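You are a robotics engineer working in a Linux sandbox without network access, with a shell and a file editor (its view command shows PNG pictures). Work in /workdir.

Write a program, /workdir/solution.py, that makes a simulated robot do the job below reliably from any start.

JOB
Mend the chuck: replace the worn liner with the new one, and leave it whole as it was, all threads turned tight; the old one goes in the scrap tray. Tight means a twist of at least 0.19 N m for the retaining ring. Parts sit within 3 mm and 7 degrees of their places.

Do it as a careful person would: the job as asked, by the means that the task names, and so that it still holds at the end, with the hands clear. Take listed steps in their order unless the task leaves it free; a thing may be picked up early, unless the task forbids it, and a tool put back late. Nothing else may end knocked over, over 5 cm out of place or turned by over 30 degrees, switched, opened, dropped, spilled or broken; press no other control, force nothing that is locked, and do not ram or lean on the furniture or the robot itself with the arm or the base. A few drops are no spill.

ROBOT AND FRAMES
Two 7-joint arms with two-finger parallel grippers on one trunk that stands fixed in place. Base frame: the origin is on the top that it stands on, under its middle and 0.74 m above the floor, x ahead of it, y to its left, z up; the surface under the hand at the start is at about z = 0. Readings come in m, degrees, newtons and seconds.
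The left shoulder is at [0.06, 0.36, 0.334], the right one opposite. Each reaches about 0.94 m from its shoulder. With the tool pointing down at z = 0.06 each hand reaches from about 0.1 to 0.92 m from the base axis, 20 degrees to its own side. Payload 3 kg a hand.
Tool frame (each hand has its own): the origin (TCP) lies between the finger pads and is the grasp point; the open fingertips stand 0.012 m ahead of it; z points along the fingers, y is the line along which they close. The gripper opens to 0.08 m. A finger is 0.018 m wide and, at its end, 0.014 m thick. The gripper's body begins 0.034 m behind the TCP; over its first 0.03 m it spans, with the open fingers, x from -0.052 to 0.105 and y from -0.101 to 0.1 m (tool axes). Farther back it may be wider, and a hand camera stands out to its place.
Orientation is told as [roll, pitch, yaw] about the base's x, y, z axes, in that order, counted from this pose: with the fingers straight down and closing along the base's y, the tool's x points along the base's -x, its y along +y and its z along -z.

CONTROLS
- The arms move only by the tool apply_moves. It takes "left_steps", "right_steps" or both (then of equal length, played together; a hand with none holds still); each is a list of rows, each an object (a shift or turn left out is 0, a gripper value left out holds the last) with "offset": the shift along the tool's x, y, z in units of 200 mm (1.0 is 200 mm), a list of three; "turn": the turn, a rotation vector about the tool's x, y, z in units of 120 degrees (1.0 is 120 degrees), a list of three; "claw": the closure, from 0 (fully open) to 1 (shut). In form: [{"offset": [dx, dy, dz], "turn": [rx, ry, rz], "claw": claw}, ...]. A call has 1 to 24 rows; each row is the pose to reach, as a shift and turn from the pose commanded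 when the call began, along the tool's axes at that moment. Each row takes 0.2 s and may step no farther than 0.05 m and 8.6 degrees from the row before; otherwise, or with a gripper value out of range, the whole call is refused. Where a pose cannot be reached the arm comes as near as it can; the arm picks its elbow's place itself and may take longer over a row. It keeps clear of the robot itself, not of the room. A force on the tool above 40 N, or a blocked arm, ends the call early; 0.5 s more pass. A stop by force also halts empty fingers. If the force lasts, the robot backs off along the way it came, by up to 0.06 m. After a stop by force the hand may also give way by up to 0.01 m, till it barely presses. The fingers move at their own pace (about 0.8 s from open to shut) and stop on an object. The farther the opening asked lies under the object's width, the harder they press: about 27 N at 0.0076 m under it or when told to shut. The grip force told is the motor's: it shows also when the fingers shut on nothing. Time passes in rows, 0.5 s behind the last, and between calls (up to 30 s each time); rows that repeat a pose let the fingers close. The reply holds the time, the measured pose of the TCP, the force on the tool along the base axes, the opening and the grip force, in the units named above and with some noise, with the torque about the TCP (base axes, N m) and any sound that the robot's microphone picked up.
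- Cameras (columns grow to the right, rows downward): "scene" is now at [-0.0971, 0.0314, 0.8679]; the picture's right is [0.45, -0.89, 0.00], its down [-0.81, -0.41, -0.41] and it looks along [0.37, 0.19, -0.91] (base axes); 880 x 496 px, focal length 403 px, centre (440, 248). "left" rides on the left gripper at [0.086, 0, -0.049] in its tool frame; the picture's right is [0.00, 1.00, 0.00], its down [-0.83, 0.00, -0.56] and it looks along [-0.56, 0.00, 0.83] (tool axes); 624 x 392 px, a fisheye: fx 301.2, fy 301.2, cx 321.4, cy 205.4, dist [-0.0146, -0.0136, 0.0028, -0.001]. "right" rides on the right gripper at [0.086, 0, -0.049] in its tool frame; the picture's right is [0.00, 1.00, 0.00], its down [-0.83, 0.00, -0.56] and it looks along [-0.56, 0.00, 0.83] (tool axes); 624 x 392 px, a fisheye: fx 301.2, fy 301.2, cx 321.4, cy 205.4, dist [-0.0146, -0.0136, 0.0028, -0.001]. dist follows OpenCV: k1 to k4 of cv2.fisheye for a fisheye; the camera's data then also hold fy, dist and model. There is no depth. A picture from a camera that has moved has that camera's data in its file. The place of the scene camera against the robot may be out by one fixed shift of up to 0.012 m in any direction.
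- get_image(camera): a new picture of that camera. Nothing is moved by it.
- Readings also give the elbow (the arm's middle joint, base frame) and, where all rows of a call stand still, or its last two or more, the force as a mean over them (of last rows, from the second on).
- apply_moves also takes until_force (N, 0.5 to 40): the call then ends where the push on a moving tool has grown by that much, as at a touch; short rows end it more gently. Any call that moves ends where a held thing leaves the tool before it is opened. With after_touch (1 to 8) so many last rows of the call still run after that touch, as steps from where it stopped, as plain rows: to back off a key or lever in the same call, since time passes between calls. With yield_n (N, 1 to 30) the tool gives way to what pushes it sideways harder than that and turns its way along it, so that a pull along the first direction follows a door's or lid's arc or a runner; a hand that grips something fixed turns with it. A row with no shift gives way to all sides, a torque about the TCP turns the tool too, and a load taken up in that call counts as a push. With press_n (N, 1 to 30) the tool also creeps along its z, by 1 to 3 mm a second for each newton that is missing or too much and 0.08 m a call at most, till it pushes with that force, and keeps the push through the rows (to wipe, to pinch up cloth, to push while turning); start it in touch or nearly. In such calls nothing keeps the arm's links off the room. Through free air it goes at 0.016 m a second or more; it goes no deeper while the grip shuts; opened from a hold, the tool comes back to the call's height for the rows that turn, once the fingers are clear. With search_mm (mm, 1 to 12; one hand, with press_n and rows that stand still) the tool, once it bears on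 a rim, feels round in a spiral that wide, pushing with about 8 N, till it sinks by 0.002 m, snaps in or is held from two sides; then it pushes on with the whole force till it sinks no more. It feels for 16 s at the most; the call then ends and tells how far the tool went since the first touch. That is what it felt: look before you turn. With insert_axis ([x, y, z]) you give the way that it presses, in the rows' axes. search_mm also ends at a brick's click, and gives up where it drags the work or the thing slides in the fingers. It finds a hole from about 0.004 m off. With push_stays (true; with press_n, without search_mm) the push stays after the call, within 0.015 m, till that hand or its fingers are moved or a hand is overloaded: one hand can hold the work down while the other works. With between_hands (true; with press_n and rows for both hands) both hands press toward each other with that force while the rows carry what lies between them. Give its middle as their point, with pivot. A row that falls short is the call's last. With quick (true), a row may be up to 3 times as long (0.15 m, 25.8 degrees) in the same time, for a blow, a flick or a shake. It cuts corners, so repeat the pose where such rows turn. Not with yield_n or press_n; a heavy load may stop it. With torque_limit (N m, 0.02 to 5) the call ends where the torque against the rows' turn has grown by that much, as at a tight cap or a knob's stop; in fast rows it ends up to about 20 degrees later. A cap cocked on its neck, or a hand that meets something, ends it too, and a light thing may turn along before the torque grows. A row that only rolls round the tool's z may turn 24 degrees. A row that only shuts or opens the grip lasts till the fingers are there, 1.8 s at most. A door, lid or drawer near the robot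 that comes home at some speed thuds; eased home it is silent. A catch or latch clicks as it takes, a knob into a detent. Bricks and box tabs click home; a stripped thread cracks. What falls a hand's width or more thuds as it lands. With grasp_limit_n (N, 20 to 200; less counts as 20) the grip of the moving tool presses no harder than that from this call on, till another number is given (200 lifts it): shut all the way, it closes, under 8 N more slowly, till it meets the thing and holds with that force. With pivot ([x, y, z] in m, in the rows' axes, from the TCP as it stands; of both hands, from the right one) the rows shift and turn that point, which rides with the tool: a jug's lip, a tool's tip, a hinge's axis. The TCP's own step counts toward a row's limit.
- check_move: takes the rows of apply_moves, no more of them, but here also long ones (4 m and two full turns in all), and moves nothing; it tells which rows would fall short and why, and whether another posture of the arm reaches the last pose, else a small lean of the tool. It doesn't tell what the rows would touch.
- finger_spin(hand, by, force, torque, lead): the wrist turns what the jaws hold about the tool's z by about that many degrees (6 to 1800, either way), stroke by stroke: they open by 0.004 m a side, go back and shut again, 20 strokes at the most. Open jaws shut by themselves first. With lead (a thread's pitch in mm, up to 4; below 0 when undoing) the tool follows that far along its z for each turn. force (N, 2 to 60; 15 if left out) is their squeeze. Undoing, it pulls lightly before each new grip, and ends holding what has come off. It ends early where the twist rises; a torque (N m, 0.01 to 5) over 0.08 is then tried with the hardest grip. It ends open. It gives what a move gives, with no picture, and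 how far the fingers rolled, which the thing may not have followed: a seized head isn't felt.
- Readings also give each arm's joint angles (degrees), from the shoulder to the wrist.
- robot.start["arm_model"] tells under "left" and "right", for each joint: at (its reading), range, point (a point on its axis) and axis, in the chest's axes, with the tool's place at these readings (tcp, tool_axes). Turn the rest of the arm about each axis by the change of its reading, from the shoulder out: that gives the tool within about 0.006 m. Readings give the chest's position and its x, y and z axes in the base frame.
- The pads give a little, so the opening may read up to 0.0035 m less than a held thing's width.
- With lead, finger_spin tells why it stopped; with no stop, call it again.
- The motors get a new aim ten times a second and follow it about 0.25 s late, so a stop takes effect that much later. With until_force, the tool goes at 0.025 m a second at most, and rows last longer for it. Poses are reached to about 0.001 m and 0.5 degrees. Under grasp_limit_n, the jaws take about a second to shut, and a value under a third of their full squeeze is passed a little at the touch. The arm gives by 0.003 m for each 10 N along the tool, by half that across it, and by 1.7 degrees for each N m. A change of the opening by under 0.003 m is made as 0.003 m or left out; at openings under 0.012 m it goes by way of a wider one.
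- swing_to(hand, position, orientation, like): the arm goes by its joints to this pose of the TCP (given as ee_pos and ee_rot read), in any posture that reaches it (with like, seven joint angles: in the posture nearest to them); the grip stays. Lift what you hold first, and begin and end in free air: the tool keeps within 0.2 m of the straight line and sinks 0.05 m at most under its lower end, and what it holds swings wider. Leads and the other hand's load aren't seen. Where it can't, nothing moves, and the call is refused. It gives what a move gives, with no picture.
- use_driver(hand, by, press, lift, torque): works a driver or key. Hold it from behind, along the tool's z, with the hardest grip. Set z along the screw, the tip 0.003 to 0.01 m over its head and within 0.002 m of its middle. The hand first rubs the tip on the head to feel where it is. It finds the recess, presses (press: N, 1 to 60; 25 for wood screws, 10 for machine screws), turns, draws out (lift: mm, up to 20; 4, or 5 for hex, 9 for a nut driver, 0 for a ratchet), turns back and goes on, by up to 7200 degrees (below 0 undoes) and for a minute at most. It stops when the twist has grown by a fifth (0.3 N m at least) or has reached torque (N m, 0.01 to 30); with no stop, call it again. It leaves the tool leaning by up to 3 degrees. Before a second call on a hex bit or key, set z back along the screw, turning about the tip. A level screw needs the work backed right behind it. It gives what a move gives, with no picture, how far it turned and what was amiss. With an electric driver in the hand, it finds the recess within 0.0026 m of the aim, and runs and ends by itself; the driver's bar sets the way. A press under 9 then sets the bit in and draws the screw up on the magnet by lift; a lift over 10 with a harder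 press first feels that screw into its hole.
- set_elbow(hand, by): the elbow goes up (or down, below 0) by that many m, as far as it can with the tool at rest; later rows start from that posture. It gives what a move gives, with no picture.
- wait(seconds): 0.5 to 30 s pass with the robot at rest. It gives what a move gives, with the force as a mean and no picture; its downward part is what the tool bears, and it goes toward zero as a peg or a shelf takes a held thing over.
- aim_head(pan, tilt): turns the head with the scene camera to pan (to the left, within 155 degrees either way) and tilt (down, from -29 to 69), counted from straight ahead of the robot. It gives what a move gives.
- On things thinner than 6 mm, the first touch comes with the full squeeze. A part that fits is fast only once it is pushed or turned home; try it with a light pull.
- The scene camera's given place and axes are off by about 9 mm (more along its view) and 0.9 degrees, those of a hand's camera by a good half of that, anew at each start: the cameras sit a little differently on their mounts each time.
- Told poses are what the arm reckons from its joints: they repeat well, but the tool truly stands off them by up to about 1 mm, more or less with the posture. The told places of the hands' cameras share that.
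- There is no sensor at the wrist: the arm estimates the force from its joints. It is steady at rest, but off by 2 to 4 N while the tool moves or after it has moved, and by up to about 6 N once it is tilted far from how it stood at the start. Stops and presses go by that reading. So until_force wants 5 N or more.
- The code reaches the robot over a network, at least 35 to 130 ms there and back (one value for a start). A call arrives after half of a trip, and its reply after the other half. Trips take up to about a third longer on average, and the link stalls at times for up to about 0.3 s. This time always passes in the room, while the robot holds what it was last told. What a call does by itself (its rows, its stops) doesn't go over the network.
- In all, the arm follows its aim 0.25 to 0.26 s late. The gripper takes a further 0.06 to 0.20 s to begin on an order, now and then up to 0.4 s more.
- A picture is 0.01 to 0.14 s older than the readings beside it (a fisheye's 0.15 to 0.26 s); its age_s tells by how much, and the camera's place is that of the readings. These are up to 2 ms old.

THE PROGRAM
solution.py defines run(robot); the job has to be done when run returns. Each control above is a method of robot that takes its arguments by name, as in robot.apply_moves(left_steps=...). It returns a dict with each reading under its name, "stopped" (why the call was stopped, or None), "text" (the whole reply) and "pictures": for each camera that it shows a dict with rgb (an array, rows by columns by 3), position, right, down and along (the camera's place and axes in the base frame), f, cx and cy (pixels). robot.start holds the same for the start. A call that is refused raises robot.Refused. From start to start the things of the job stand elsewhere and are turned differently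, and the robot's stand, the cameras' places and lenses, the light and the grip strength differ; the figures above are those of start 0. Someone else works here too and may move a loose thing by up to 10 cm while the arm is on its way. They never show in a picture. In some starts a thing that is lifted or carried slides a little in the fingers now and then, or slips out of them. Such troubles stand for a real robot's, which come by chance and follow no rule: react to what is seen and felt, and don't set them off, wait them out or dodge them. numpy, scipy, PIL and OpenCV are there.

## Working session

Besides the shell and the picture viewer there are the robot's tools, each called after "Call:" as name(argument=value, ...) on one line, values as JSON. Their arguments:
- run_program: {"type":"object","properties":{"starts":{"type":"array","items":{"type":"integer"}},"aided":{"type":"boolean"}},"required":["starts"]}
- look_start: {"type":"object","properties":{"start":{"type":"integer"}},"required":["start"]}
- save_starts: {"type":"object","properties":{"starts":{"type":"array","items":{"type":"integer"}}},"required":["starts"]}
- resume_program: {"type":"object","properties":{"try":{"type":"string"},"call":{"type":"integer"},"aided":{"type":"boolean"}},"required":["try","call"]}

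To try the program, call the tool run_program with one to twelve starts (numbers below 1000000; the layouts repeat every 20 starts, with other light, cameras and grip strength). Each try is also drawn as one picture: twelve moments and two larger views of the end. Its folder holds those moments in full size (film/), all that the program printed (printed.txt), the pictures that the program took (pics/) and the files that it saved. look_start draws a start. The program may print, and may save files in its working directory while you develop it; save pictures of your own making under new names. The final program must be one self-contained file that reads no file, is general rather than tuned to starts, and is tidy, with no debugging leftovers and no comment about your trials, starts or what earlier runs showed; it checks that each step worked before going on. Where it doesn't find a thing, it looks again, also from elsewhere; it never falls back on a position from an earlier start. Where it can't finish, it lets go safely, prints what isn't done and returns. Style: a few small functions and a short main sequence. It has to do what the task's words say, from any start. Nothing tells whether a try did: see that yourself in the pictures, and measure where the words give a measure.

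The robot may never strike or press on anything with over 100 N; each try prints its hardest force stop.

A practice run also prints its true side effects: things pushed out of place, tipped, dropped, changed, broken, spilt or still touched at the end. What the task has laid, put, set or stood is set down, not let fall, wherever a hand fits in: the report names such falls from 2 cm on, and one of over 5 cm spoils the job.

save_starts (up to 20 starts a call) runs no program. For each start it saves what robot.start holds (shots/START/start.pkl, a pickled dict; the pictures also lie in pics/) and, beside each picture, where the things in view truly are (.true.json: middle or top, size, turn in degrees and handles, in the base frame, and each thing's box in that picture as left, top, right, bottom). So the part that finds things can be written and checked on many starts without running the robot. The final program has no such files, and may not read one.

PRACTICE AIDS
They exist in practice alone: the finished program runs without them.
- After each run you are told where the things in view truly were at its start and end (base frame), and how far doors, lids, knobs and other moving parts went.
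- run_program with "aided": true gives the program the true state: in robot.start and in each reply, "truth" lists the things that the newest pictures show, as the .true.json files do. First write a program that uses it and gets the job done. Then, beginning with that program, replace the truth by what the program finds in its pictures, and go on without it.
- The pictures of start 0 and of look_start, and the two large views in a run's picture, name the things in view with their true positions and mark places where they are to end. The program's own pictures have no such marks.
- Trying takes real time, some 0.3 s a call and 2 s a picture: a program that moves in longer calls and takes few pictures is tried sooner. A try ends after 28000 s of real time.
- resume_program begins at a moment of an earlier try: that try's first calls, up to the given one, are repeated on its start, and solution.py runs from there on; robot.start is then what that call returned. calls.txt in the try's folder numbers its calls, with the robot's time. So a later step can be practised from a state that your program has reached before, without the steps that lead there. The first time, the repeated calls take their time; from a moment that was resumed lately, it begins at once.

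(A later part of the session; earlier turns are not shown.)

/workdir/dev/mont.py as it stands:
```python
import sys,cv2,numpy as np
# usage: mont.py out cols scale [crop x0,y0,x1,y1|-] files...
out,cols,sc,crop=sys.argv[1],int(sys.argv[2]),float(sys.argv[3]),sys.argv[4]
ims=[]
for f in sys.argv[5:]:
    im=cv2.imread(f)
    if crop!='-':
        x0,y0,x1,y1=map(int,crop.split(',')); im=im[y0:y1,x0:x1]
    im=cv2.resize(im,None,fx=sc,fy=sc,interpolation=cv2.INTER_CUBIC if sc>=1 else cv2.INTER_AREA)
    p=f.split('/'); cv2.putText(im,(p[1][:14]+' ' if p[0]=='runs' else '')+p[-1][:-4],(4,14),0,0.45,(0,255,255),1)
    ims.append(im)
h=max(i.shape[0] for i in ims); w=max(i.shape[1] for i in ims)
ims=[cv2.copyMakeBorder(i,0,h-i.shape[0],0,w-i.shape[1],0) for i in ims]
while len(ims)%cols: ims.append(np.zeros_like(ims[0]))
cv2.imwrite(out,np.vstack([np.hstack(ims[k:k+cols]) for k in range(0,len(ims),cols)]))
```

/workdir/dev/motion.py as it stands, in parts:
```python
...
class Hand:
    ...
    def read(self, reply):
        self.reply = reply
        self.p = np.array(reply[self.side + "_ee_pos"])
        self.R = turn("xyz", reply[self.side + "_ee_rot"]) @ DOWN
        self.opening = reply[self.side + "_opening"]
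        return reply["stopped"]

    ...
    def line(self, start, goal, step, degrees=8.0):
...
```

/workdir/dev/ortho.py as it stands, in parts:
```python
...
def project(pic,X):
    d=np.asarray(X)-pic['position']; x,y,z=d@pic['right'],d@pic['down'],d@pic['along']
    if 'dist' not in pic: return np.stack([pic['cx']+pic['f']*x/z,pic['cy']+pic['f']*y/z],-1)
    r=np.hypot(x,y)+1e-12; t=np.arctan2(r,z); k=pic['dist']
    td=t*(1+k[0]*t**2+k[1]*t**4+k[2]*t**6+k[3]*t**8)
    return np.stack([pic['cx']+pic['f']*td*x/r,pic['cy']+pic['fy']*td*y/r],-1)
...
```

Call:
run_program(starts=[21,25,27,30,32,33,37,39], aided=true)

```text
start 21: the program ran to its end; ended at 150 s after 89 calls; force stops 0; side effects: none; picture: runs/022_start21/film.png
truly, at the start (base frame, m): new liner middle [0.231, -0.244, 0.013], turned 7.0 degrees; retaining ring middle [0.18, -0.04, 0.077], turned -90.0 degrees; worn liner middle [0.18, -0.04, 0.073], turned -90.0 degrees; scrap tray top [0.177, 0.135, 0.004], turned -61.0 degrees; leaflet middle [0.448, 0.053, 0.133], turned -91.0 degrees; serviced bin middle [0.482, -0.58, 0.038], turned -92.0 degrees; scrap tray middle [0.177, 0.135, 0.014], turned -61.0 degrees
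truly, at the end (base frame, m): new liner middle [0.231, -0.244, 0.013], turned 7.0 degrees; retaining ring middle [0.094, -0.093, 0.015], turned -42.0 degrees; worn liner middle [0.18, -0.04, 0.073], turned -90.0 degrees; scrap tray top [0.177, 0.135, 0.004], turned -61.0 degrees
left 6

start 25: the program ran to its end; ended at 172 s after 105 calls; force stops 0; side effects: none; picture: runs/022_start25/film.png
truly, at the start (base frame, m): new liner middle [0.326, -0.04, 0.013], turned 93.0 degrees; retaining ring middle [0.28, -0.14, 0.077], turned -90.0 degrees; worn liner middle [0.28, -0.14, 0.073], turned -90.0 degrees; scrap tray top [0.13, -0.102, 0.004], turned -103.0 degrees; leaflet middle [0.526, -0.237, 0.133], turned -109.0 degrees; serviced bin middle [0.582, -0.68, 0.038], turned -92.0 degrees
truly, at the end (base frame, m): new liner middle [0.326, -0.04, 0.013], turned 93.0 degrees; retaining ring middle [0.28, -0.264, 0.015], turned 21.0 degrees; worn liner middle [0.28, -0.14, 0.073], turned -90.0 degrees; scrap tray top [0.13, -0.102, 0.004], turned -103.0 degrees; leaflet middle [0.526, -0.237, 0.133], turned -109.0 degrees
left 8

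start 27: the program ran to its end; ended at 155 s after 86 calls; force stops 0; side effects: none; picture: runs/022_start27/film.png
truly, at the start (base frame, m): new liner middle [0.142, -0.226, 0.013], turned 89.0 degrees; retaining ring middle [0.23, -0.09, 0.077], turned -90.0 degrees; worn liner middle [0.23, -0.09, 0.073], turned -90.0 degrees; scrap tray top [0.255, 0.143, 0.004], turned -114.0 degrees; leaflet middle [0.456, -0.214, 0.133], turned -86.0 degrees; scrap tray middle [0.255, 0.143, 0.014], turned -114.0 degrees; serviced bin middle [0.532, -0.63, 0.038], turned -92.0 degrees
truly, at the end (base frame, m): new liner middle [0.142, -0.226, 0.013], turned 89.0 degrees; retaining ring middle [0.109, -0.058, 0.015], turned -79.0 degrees; worn liner middle [0.23, -0.09, 0.073], turned -90.0 degrees; scrap tray top [0.255, 0.143, 0.004], turned -114.0 degrees
left 6

start 30: the program ran to its end; ended at 163 s after 100 calls; force stops 0; side effects: none; picture: runs/022_start30/film.png
truly, at the start (base frame, m): new liner middle [0.416, -0.13, 0.013], turned -176.0 degrees; retaining ring middle [0.33, -0.14, 0.077], turned -90.0 degrees; worn liner middle [0.33, -0.14, 0.073], turned -90.0 degrees; scrap tray top [0.332, 0.083, 0.004], turned -65.0 degrees; leaflet middle [0.579, -0.18, 0.133], turned -90.0 degrees; scrap tray middle [0.332, 0.083, 0.014], turned -65.0 degrees
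truly, at the end (base frame, m): new liner middle [0.416, -0.13, 0.013], turned -176.0 degrees; retaining ring middle [0.209, -0.173, 0.015], turned 120.0 degrees; worn liner middle [0.33, -0.14, 0.073], turned -90.0 degrees; scrap tray top [0.332, 0.083, 0.004], turned -65.0 degrees
left 7

start 32: the program ran to its end; ended at 160 s after 89 calls; force stops 0; side effects: none; picture: runs/022_start32/film.png
truly, at the start (base frame, m): new liner middle [0.29, -0.138, 0.013], turned -110.0 degrees; retaining ring middle [0.33, 0.11, 0.077], turned -90.0 degrees; worn liner middle [0.33, 0.11, 0.073], turned -90.0 degrees; scrap tray top [0.238, 0.217, 0.004], turned -72.0 degrees; leaflet middle [0.575, 0.129, 0.133], turned -85.0 degrees; waiting bin middle [0.64, 0.66, 0.038], turned -87.0 degrees; scrap tray middle [0.238, 0.217, 0.014], turned -72.0 degrees
truly, at the end (base frame, m): new liner middle [0.29, -0.138, 0.013], turned -110.0 degrees; retaining ring middle [0.268, 0.001, 0.015], turned 137.0 degrees; worn liner middle [0.33, 0.11, 0.073], turned -90.0 degrees; scrap tray top [0.238, 0.217, 0.004], turned -72.0 degrees
right 6

start 33: the program ran to its end; ended at 200 s after 116 calls; force stops 1, the hardest at 40 N; side effects: none; picture: runs/022_start33/film.png
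truly, at the start (base frame, m): new liner middle [0.301, 0.032, 0.013], turned 59.0 degrees; retaining ring middle [0.23, -0.04, 0.077], turned -90.0 degrees; worn liner middle [0.23, -0.04, 0.073], turned -90.0 degrees; scrap tray top [0.209, 0.212, 0.004], turned -73.0 degrees; leaflet middle [0.497, -0.006, 0.133], turned -105.0 degrees; waiting bin middle [0.54, 0.51, 0.038], turned -87.0 degrees
truly, at the end (base frame, m): new liner middle [0.301, 0.032, 0.013], turned 59.0 degrees; retaining ring middle [0.23, -0.04, 0.083], turned 70.0 degrees; worn liner middle [0.23, -0.04, 0.073], turned -90.0 degrees; scrap tray top [0.209, 0.212, 0.004], turned -73.0 degrees
left 9

start 37: the program ran to its end; ended at 161 s after 94 calls; force stops 0; side effects: none; picture: runs/022_start37/film.png
truly, at the start (base frame, m): new liner middle [0.133, -0.25, 0.013], turned -10.0 degrees; retaining ring middle [0.23, 0.01, 0.077], turned -90.0 degrees; worn liner middle [0.23, 0.01, 0.073], turned -90.0 degrees; scrap tray top [0.221, 0.216, 0.004], turned -102.0 degrees; leaflet middle [0.479, -0.013, 0.133], turned -70.0 degrees; serviced bin middle [0.532, -0.53, 0.038], turned -92.0 degrees; waiting bin middle [0.54, 0.56, 0.038], turned -87.0 degrees
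truly, at the end (base frame, m): new liner middle [0.133, -0.25, 0.013], turned -10.0 degrees; retaining ring middle [0.11, 0.046, 0.015], turned -124.0 degrees; worn liner middle [0.23, 0.01, 0.073], turned -90.0 degrees; scrap tray top [0.221, 0.216, 0.004], turned -102.0 degrees
right 7

start 39: the program ran to its end; ended at 149 s after 86 calls; force stops 0; side effects: none; picture: runs/022_start39/film.png
truly, at the start (base frame, m): new liner middle [0.215, -0.297, 0.013], turned 53.0 degrees; retaining ring middle [0.28, -0.09, 0.077], turned -90.0 degrees; worn liner middle [0.28, -0.09, 0.073], turned -90.0 degrees; scrap tray top [0.155, 0.015, 0.004], turned -104.0 degrees; leaflet middle [0.521, -0.054, 0.133], turned -99.0 degrees; serviced bin middle [0.582, -0.63, 0.038], turned -92.0 degrees
truly, at the end (base frame, m): new liner middle [0.215, -0.297, 0.013], turned 53.0 degrees; retaining ring middle [0.193, -0.178, 0.015], turned -26.0 degrees; worn liner middle [0.28, -0.09, 0.073], turned -90.0 degrees; scrap tray top [0.155, 0.015, 0.004], turned -104.0 degrees
left 6
```

```bash
cd /workdir; grep -E "until_force|passed" runs/022_start33/log.txt | sed -E "s/apply l //; s/\{'until_force': ([0-9]+)\}/U\1/; s/\(left hand\): //; s/changed by as much as was asked//" | cut -c1-200; python3 dev/mont.py view/a.png 3 0.72 - $(for s in 21 25 27 30 32 37; do ls runs/022_start$s/pics/*scene.png | sed -n 2p; done)
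```

```text
38 U8 n4 d[ 0.  0. -8.] w[0. 0. 0.]  | t69 [0.2298, -0.0398, 0.0803] [0.2, 0.0, -22.0] op 0.0558 F[ 0 -1 -1] q[ 95  14 -25 149  17  20  33] STOP 3 F 
45 U8 n4 d[ 0.  0. -8.] w[0. 0. 0.]  | t80 [0.23, -0.04, 0.0812] [0.2, -0.1, -21.8] op 0.0558 F[-2  0  0] q[ 95  14 -25 149  16  20  34] STOP 3 F 
52 U8 n4 d[ 0.  0. -8.] w[0. 0. 0.]  | t90 [0.2303, -0.0401, 0.0821] [0.3, -0.2, -22.1] op 0.0559 F[-1 -2  0] q[ 94  13 -24 149  15  20  34] STOP 3 F 
59 U8 n4 d[ 0.  0. -8.] w[0. 0. 0.]  | t101 [0.2304, -0.0402, 0.0835] [0.1, 0.1, -21.6] op 0.0558 F[ 0 -3 -1] q[ 92  13 -22 149  14  20  35] STOP 3 F 
66 U8 n4 d[ 0.  0. -8.] w[0. 0. 0.]  | t112 [0.2307, -0.0403, 0.0845] [0.1, -0.2, -21.8] op 0.0558 F[ 1 -3  1] q[ 90  12 -20 149  12  19  36] STOP 3 F 
73 U8 n4 d[ 0.  0. -8.] w[0. 0. 0.]  | t123 [0.2309, -0.0402, 0.0872] [-1.0, 0.0, -22.1] op 0.0558 F[ 4 -2 -2] q[ 83  11 -15 150  11  19  36] STOP 4 F 
80 U8 n4 d[ 0.  0. -8.] w[0. 0. 0.]  | t134 [0.2315, -0.0404, 0.0869] [0.0, 0.2, -21.8] op 0.0558 F[ 2 -2 -3] q[ 83  12 -15 149   9  20  38] STOP 3 F 
87 U8 n4 d[ 0.  0. -8.] w[0. 0. 0.]  | t146 [0.23, -0.0399, 0.0962] [0.0, -0.1, -22.2] op 0.0556 F[ 0  0 -3] q[ 81  10 -13 150   6  21  41] STOP 4 F 
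93  n12 d[ 0.  0. -1.] w[   0.    0. -180.]  | t154 [0.23, -0.0399, 0.0866] [-0.2, 0.0, -177.7] op 0.0558 F[ 1 -1  0] q[  53   11   13  149   -8   20 -105] STOP 4 F passed its limit at 40 N (the readi
94 U8 n4 d[ 0. -0. -8.] w[0. 0. 0.]  | t155 [0.23, -0.0398, 0.0866] [-0.2, 0.0, -177.7] op 0.0558 F[-1 -1  1] q[  52   11   13  149   -8   20 -105] STOP 3 F 
102 U5 n7 d[ 0.  0. 20.] w[0. 0. 0.]  | t175 [0.1416, -0.1293, 0.0122] [0.0, -0.2, 44.9] op 0.0698 F[-1  0  1] q[101  31 -16 134  28  18 105] STOP 7 F 
```

View /workdir/view/a.png

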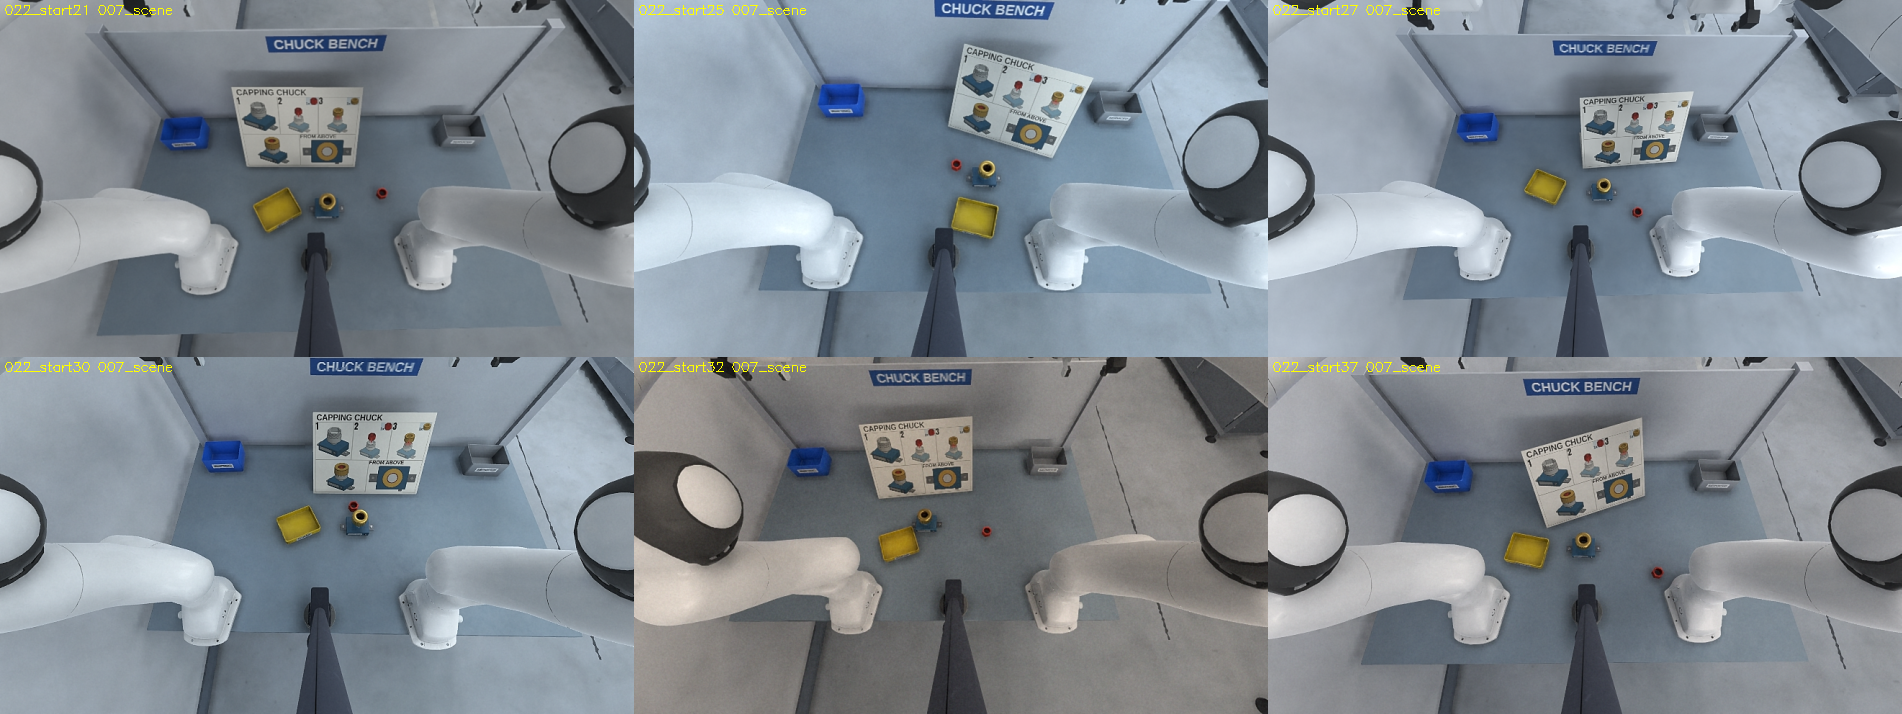

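```bash
cd /workdir
cat > dev/colours.py <<'E'
import pickle,glob,cv2,numpy as np,sys
sys.path.insert(0,'dev'); from ortho import project
def ring(c,r,z,n=40): a=np.linspace(0,6.28,n); return np.c_[c[0]+r*np.cos(a),c[1]+r*np.sin(a),np.full(n,z)]
def samp(pic,X):
    u=np.round(project(pic,X)).astype(int); h,w=pic['rgb'].shape[:2]; ok=(u[:,0]>=0)&(u[:,0]<w)&(u[:,1]>=0)&(u[:,1]<h)
    return pic['im'][u[ok,1],u[ok,0]]
W=700; plots={k:np.full((W,W,3),255,np.uint8) for k in ('scene','hand')}
col=dict(ring=(0,140,255),new=(0,0,255),worn=(20,60,100),tray=(0,220,220),blue=(255,0,0),leaf=(0,160,0),mat=(128,128,128))
lum={}
for f in sorted(glob.glob('runs/022_*/shot*.pkl')):
    s=pickle.load(open(f,'rb')); pic=s['pic']; T={t['name']:t for t in s['truth']}
    pic['im']=np.log(cv2.GaussianBlur(pic['rgb'].astype(np.float32),(0,0),0.8)+6)
    G=np.stack(np.meshgrid(np.arange(.08,.36,.01),np.arange(-.25,.25,.01),[0]),-1).reshape(-1,3)
    m=samp(pic,G); m=m[m.sum(1)>9]; mat=np.median(m,0)
    S={'mat':m[::20]}
    h,w=pic['rgb'].shape[:2]
    kind='scene' if s['cam']=='scene' else 'hand'
    for n,k,r in (('retaining ring','ring',.027),('new liner','new',.017),('worn liner','worn',.017),('scrap tray','tray',.05)):
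        if n not in T: continue
        t=T[n]; c=t.get('centre') or t['top']
        if k=='worn' and T.get('retaining ring',{'centre':[0,0,0]})['centre'][2]>.05: continue
        b=t['box']; 
        if b[2]-b[0]<8 or b[3]-b[1]<8: continue
        px=pic['im'][max(b[1],0):b[3],max(b[0],0):b[2]]; hh,ww=px.shape[:2]
        yy,xx=np.mgrid[:hh,:ww]; px=px[((yy/hh-.5)**2+(xx/ww-.5)**2)<(.16 if k!='tray' else .08)]
        S[k]=px[np.random.permutation(len(px))[:80]]
    if 'leaflet' in T and kind=='scene':
        b=T['leaflet']['box']; px=pic['im'][b[1]+25:b[3]-25,b[0]+30:b[2]-30].reshape(-1,3); S['leaf']=px[::60]
    for k,v in S.items():
        v=v-mat; lum.setdefault((kind,k),[]).append(v[:,1])
        for p in v: cv2.circle(plots[kind],(int((p[0]-p[1]+.8)*250),int(W-(p[1]-p[2]+.5)*250)),1,col[k],-1)
for k,im in plots.items():
    for g in np.arange(-.5,2.3,.25):
        x=int((g+.8)*250); y=int(W-(g+.5)*250)
        cv2.line(im,(x,0),(x,W),(200,200,200)); cv2.line(im,(0,y),(W,y),(200,200,200)); cv2.putText(im,'%.2f'%g,(x,W-3),0,.4,0); cv2.putText(im,'%.2f'%g,(0,y),0,.4,0)
cv2.imwrite('view/a.png',np.hstack(list(plots.values())))
for k,v in lum.items(): print(k,np.round(np.percentile(np.concatenate(v),[2,20,50,80,98]),2))
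E
python3 dev/colours.py
```

```text
Traceback (most recent call last):
  File "/workdir/dev/colours.py", line 22, in <module>
    b=t['box'];
      ~^^^^^^^
KeyError: 'box'
```

View /workdir/view/a.png

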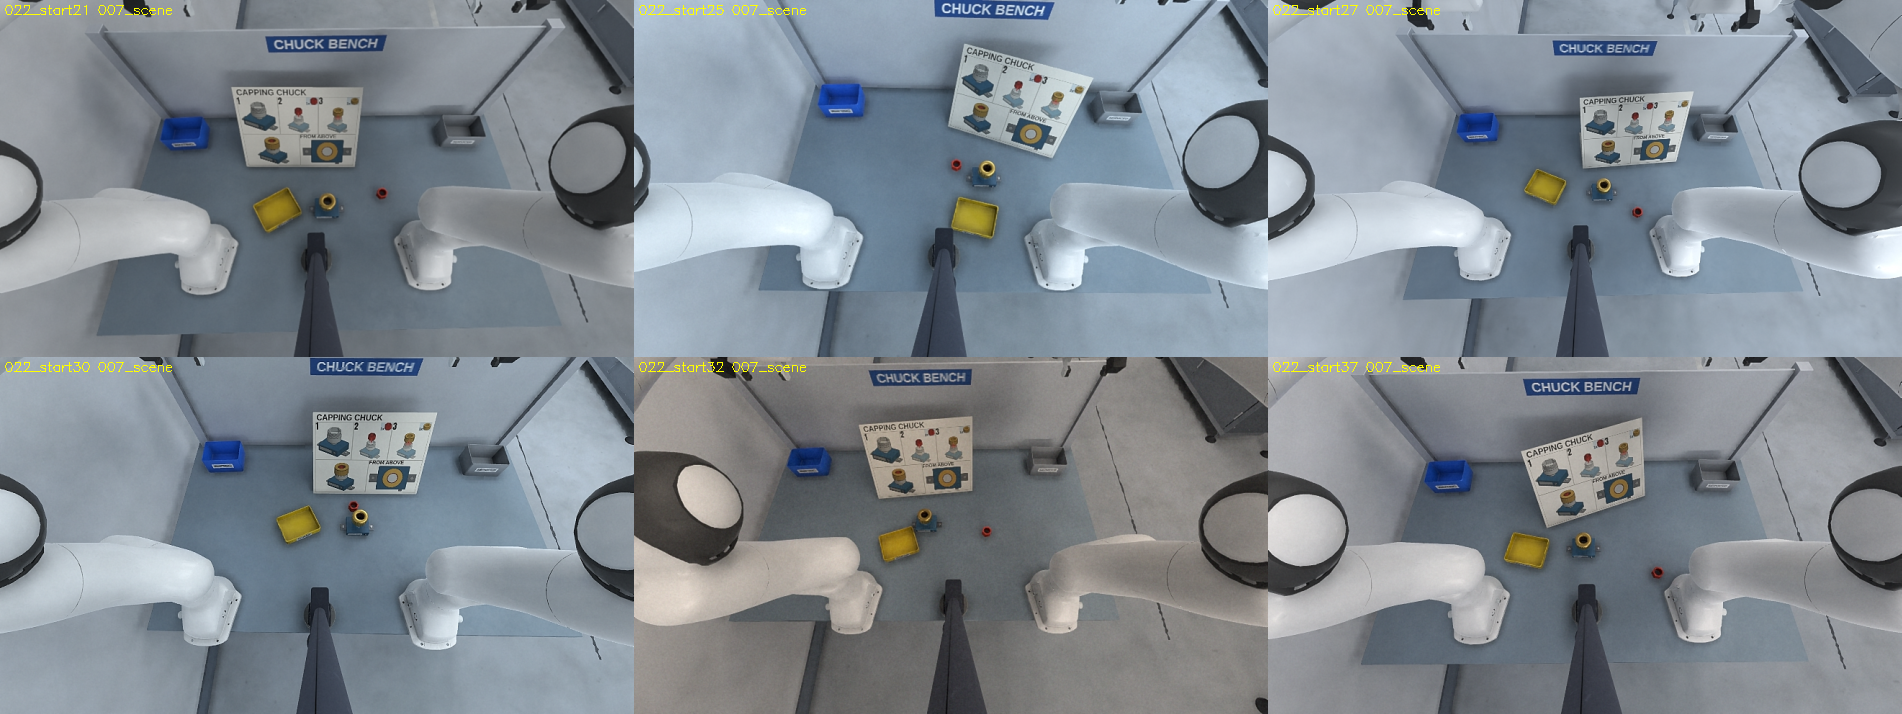

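```bash
cd /workdir && python3 - <<'E'
s=open('dev/colours.py').read()
a=s.index("        b=t['box']; "); b=s.index("    for k,v in S.items():")
s=s[:a]+'''        c=np.array(c); rng=np.random.default_rng(0)
        if k=='tray': X=c+rng.uniform(-.04,.04,(60,3))*[1,1,0]
        else:
            X=np.vstack([ring(c,r-.0012 if k!='ring' else .022,c[2]+.0125,40),ring(c,r-.002,c[2]+(.004 if k=='worn' else 0),30)])
        if kind=='hand' and np.linalg.norm((c-s['last'][s['cam']+'_ee_pos'])[:2])>.02: continue
        S[k]=samp(pic,X)
    if 'leaflet' in T and kind=='scene':
        c=np.array(T['leaflet']['centre']); S['leaf']=samp(pic,c+np.random.uniform(-1,1,(100,3))*[.05,.13,0])
        c=np.array(T['worn liner']['centre']); S['blue']=samp(pic,[c[0]-.032,c[1],.03]+np.random.uniform(-1,1,(20,3))*[.003,.03,0])
'''+s[b:]
open('dev/colours.py','w').write(s)
E
python3 dev/colours.py
```

```text
('scene', 'mat') [-0.83 -0.12 -0.    0.05  0.23]
('scene', 'ring') [-2.2  -0.64 -0.25  0.1   0.43]
('scene', 'new') [-1.88 -1.16 -0.46 -0.18 -0.01]
('scene', 'tray') [-0.19  0.11  0.2   0.26  0.3 ]
('hand', 'mat') [-0.97 -0.18  0.    0.09  0.31]
('hand', 'ring') [-1.5  -0.26 -0.    0.26  0.62]
('hand', 'tray') [-0.1   0.08  0.19  0.25  0.36]
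('hand', 'new') [-2.36 -1.51 -0.91 -0.57 -0.12]
('scene', 'worn') [-2.23 -1.07 -0.47 -0.19 -0.01]
('hand', 'worn') [-2.23 -1.52 -0.69 -0.24  0.22]
('scene', 'leaf') [-0.31  0.09  0.37  0.45  0.54]
('scene', 'blue') [-0.38 -0.33 -0.26 -0.16 -0.07]
```

View /workdir/view/a.png

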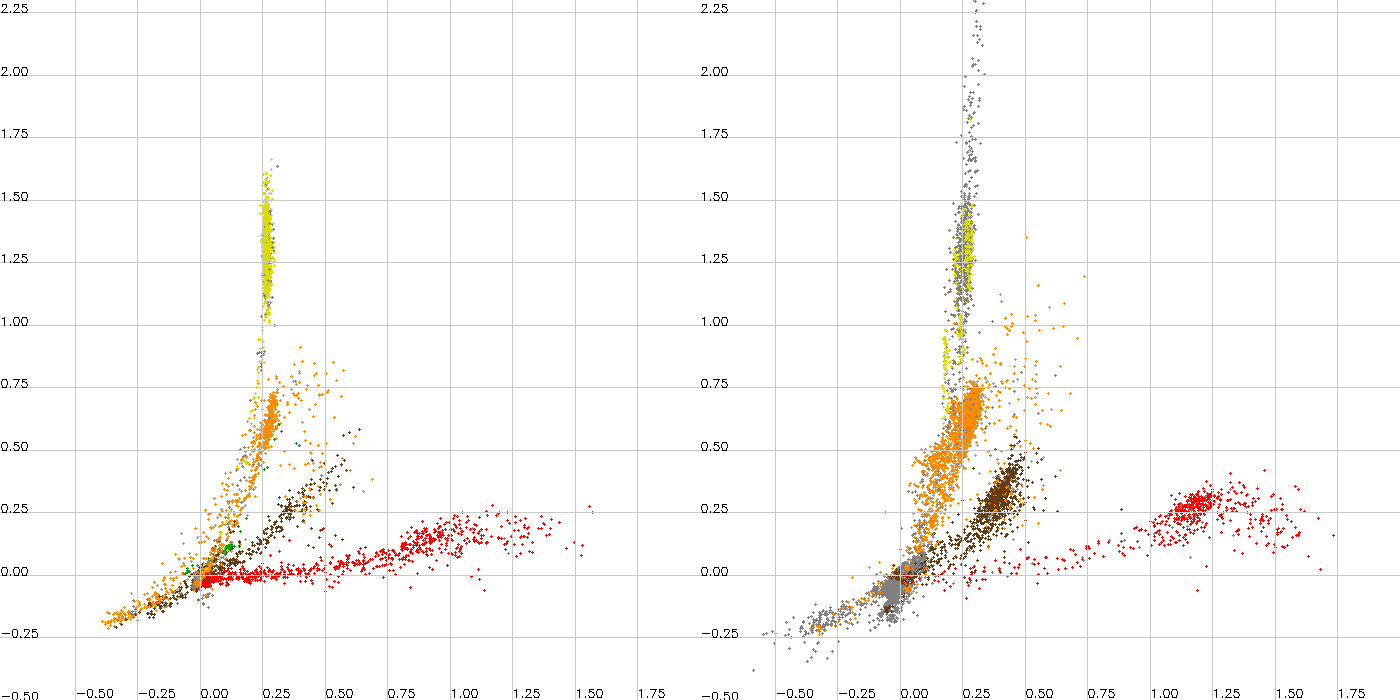

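```bash
cd /workdir && python3 - <<'E'
import pickle,glob,cv2,numpy as np,sys
sys.path.insert(0,'dev'); from ortho import project
for d in sorted(glob.glob('runs/022_*')):
    s=pickle.load(open(sorted(glob.glob(d+'/shot*.pkl'))[0],'rb')); pic=s['pic']; T={t['name']:t for t in s['truth']}
    im=np.log(cv2.GaussianBlur(pic['rgb'].astype(np.float32),(0,0),1.5)+6)
    def sp(X):
        u=np.round(project(pic,X)).astype(int).clip(0,[879,495]); return np.median(im[u[:,1],u[:,0]],0)
    G=np.stack(np.meshgrid(np.arange(.08,.36,.01),np.arange(-.25,.25,.01),[0]),-1).reshape(-1,3); mat=sp(G)
    c=np.array(T['leaflet']['centre']); k=np.array(T['worn liner']['centre']); U=np.random.uniform(-1,1,(300,3))
    f=lambda v:'%5.2f %5.2f %5.2f'%((v-mat)[0]-(v-mat)[1],(v-mat)[1]-(v-mat)[2],(v-mat)[1])
    print(d[-2:],np.round(np.exp(mat)),'leaf',f(sp(c+U*[.05,.15,0])),'| wall',f(sp([k[0]+.39,k[1]+.4,.2]+U*[0,.1,.05])),'| arm',f(sp([0.03,-.36,.3]+U*.02)))
E
python3 dev/mont.py view/a.png 2 1 - runs/019_start0/pics/132_right.png $(ls runs/022_start32/pics/*right.png | tail -3 | head -1)
```

```text
Traceback (most recent call last):
  File "<stdin>", line 9, in <module>
KeyError: 'leaflet'
```

View /workdir/view/a.png

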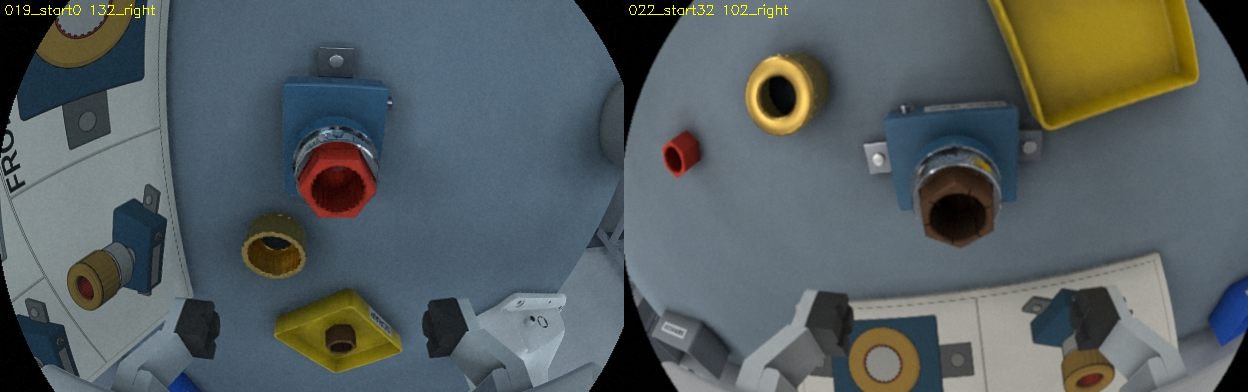

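```bash
cd /workdir && python3 - <<'E'
import pickle,glob,cv2,numpy as np,sys,json
sys.path.insert(0,'dev'); from ortho import project
for d in sorted(glob.glob('runs/022_*')):
    s=pickle.load(open(sorted(glob.glob(d+'/shot*.pkl'))[0],'rb')); pic=s['pic']; T={t['name']:t for t in json.load(open('shots/%d/pics/000_scene.true.json'%(int(d[-2:])%20)))['things']}
    T.update({t['name']:t for t in s['truth']})
    im=np.log(cv2.GaussianBlur(pic['rgb'].astype(np.float32),(0,0),1.5)+6)
    def sp(X):
        u=np.round(project(pic,X)).astype(int).clip(0,[879,495]); return np.median(im[u[:,1],u[:,0]],0)
    G=np.stack(np.meshgrid(np.arange(.08,.36,.01),np.arange(-.25,.25,.01),[0]),-1).reshape(-1,3); mat=sp(G)
    c=np.array(T['leaflet']['centre']); k=np.array(T['retaining ring']['centre']); U=np.random.uniform(-1,1,(300,3))
    f=lambda v:'%5.2f %5.2f %5.2f'%((v-mat)[0]-(v-mat)[1],(v-mat)[1]-(v-mat)[2],(v-mat)[1])
    print(d[-2:],s['cam'],np.round(np.exp(mat)),'leaf',f(sp(c+U*[.05,.15,0])),'| wall',f(sp([k[0]+.39,k[1]+.4,.2]+U*[0,.1,.05])),'| arm',f(sp([0.03,-.36,.3]+U*.02)))
E
```

```text
21 scene [ 90. 100. 105.] leaf  0.10  0.08  0.45 | wall  0.05 -0.02  0.26 | arm  0.07  0.03  0.34
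25 scene [107. 128. 145.] leaf  0.12  0.11  0.35 | wall  0.07  0.01  0.25 | arm  0.09  0.05  0.29
27 scene [103. 118. 127.] leaf  0.09  0.06  0.34 | wall  0.05 -0.02  0.25 | arm  0.08  0.02  0.38
30 scene [107. 125. 140.] leaf  0.12  0.12  0.28 | wall  0.06  0.01  0.09 | arm  0.10  0.06  0.27
32 scene [101. 105. 107.] leaf  0.11  0.11  0.30 | wall  0.06  0.01  0.10 | arm  0.09  0.06  0.41
33 scene [ 98. 115. 129.] leaf  0.11  0.10  0.30 | wall  0.06 -0.01  0.09 | arm  0.09  0.05  0.46
37 scene [101. 110. 118.] leaf  0.09  0.10  0.24 | wall  0.06  0.00  0.19 | arm  0.09  0.05  0.41
39 scene [ 92. 108. 129.] leaf  0.11  0.10  0.28 | wall  0.05 -0.01  0.11 | arm  0.09  0.05  0.40
```

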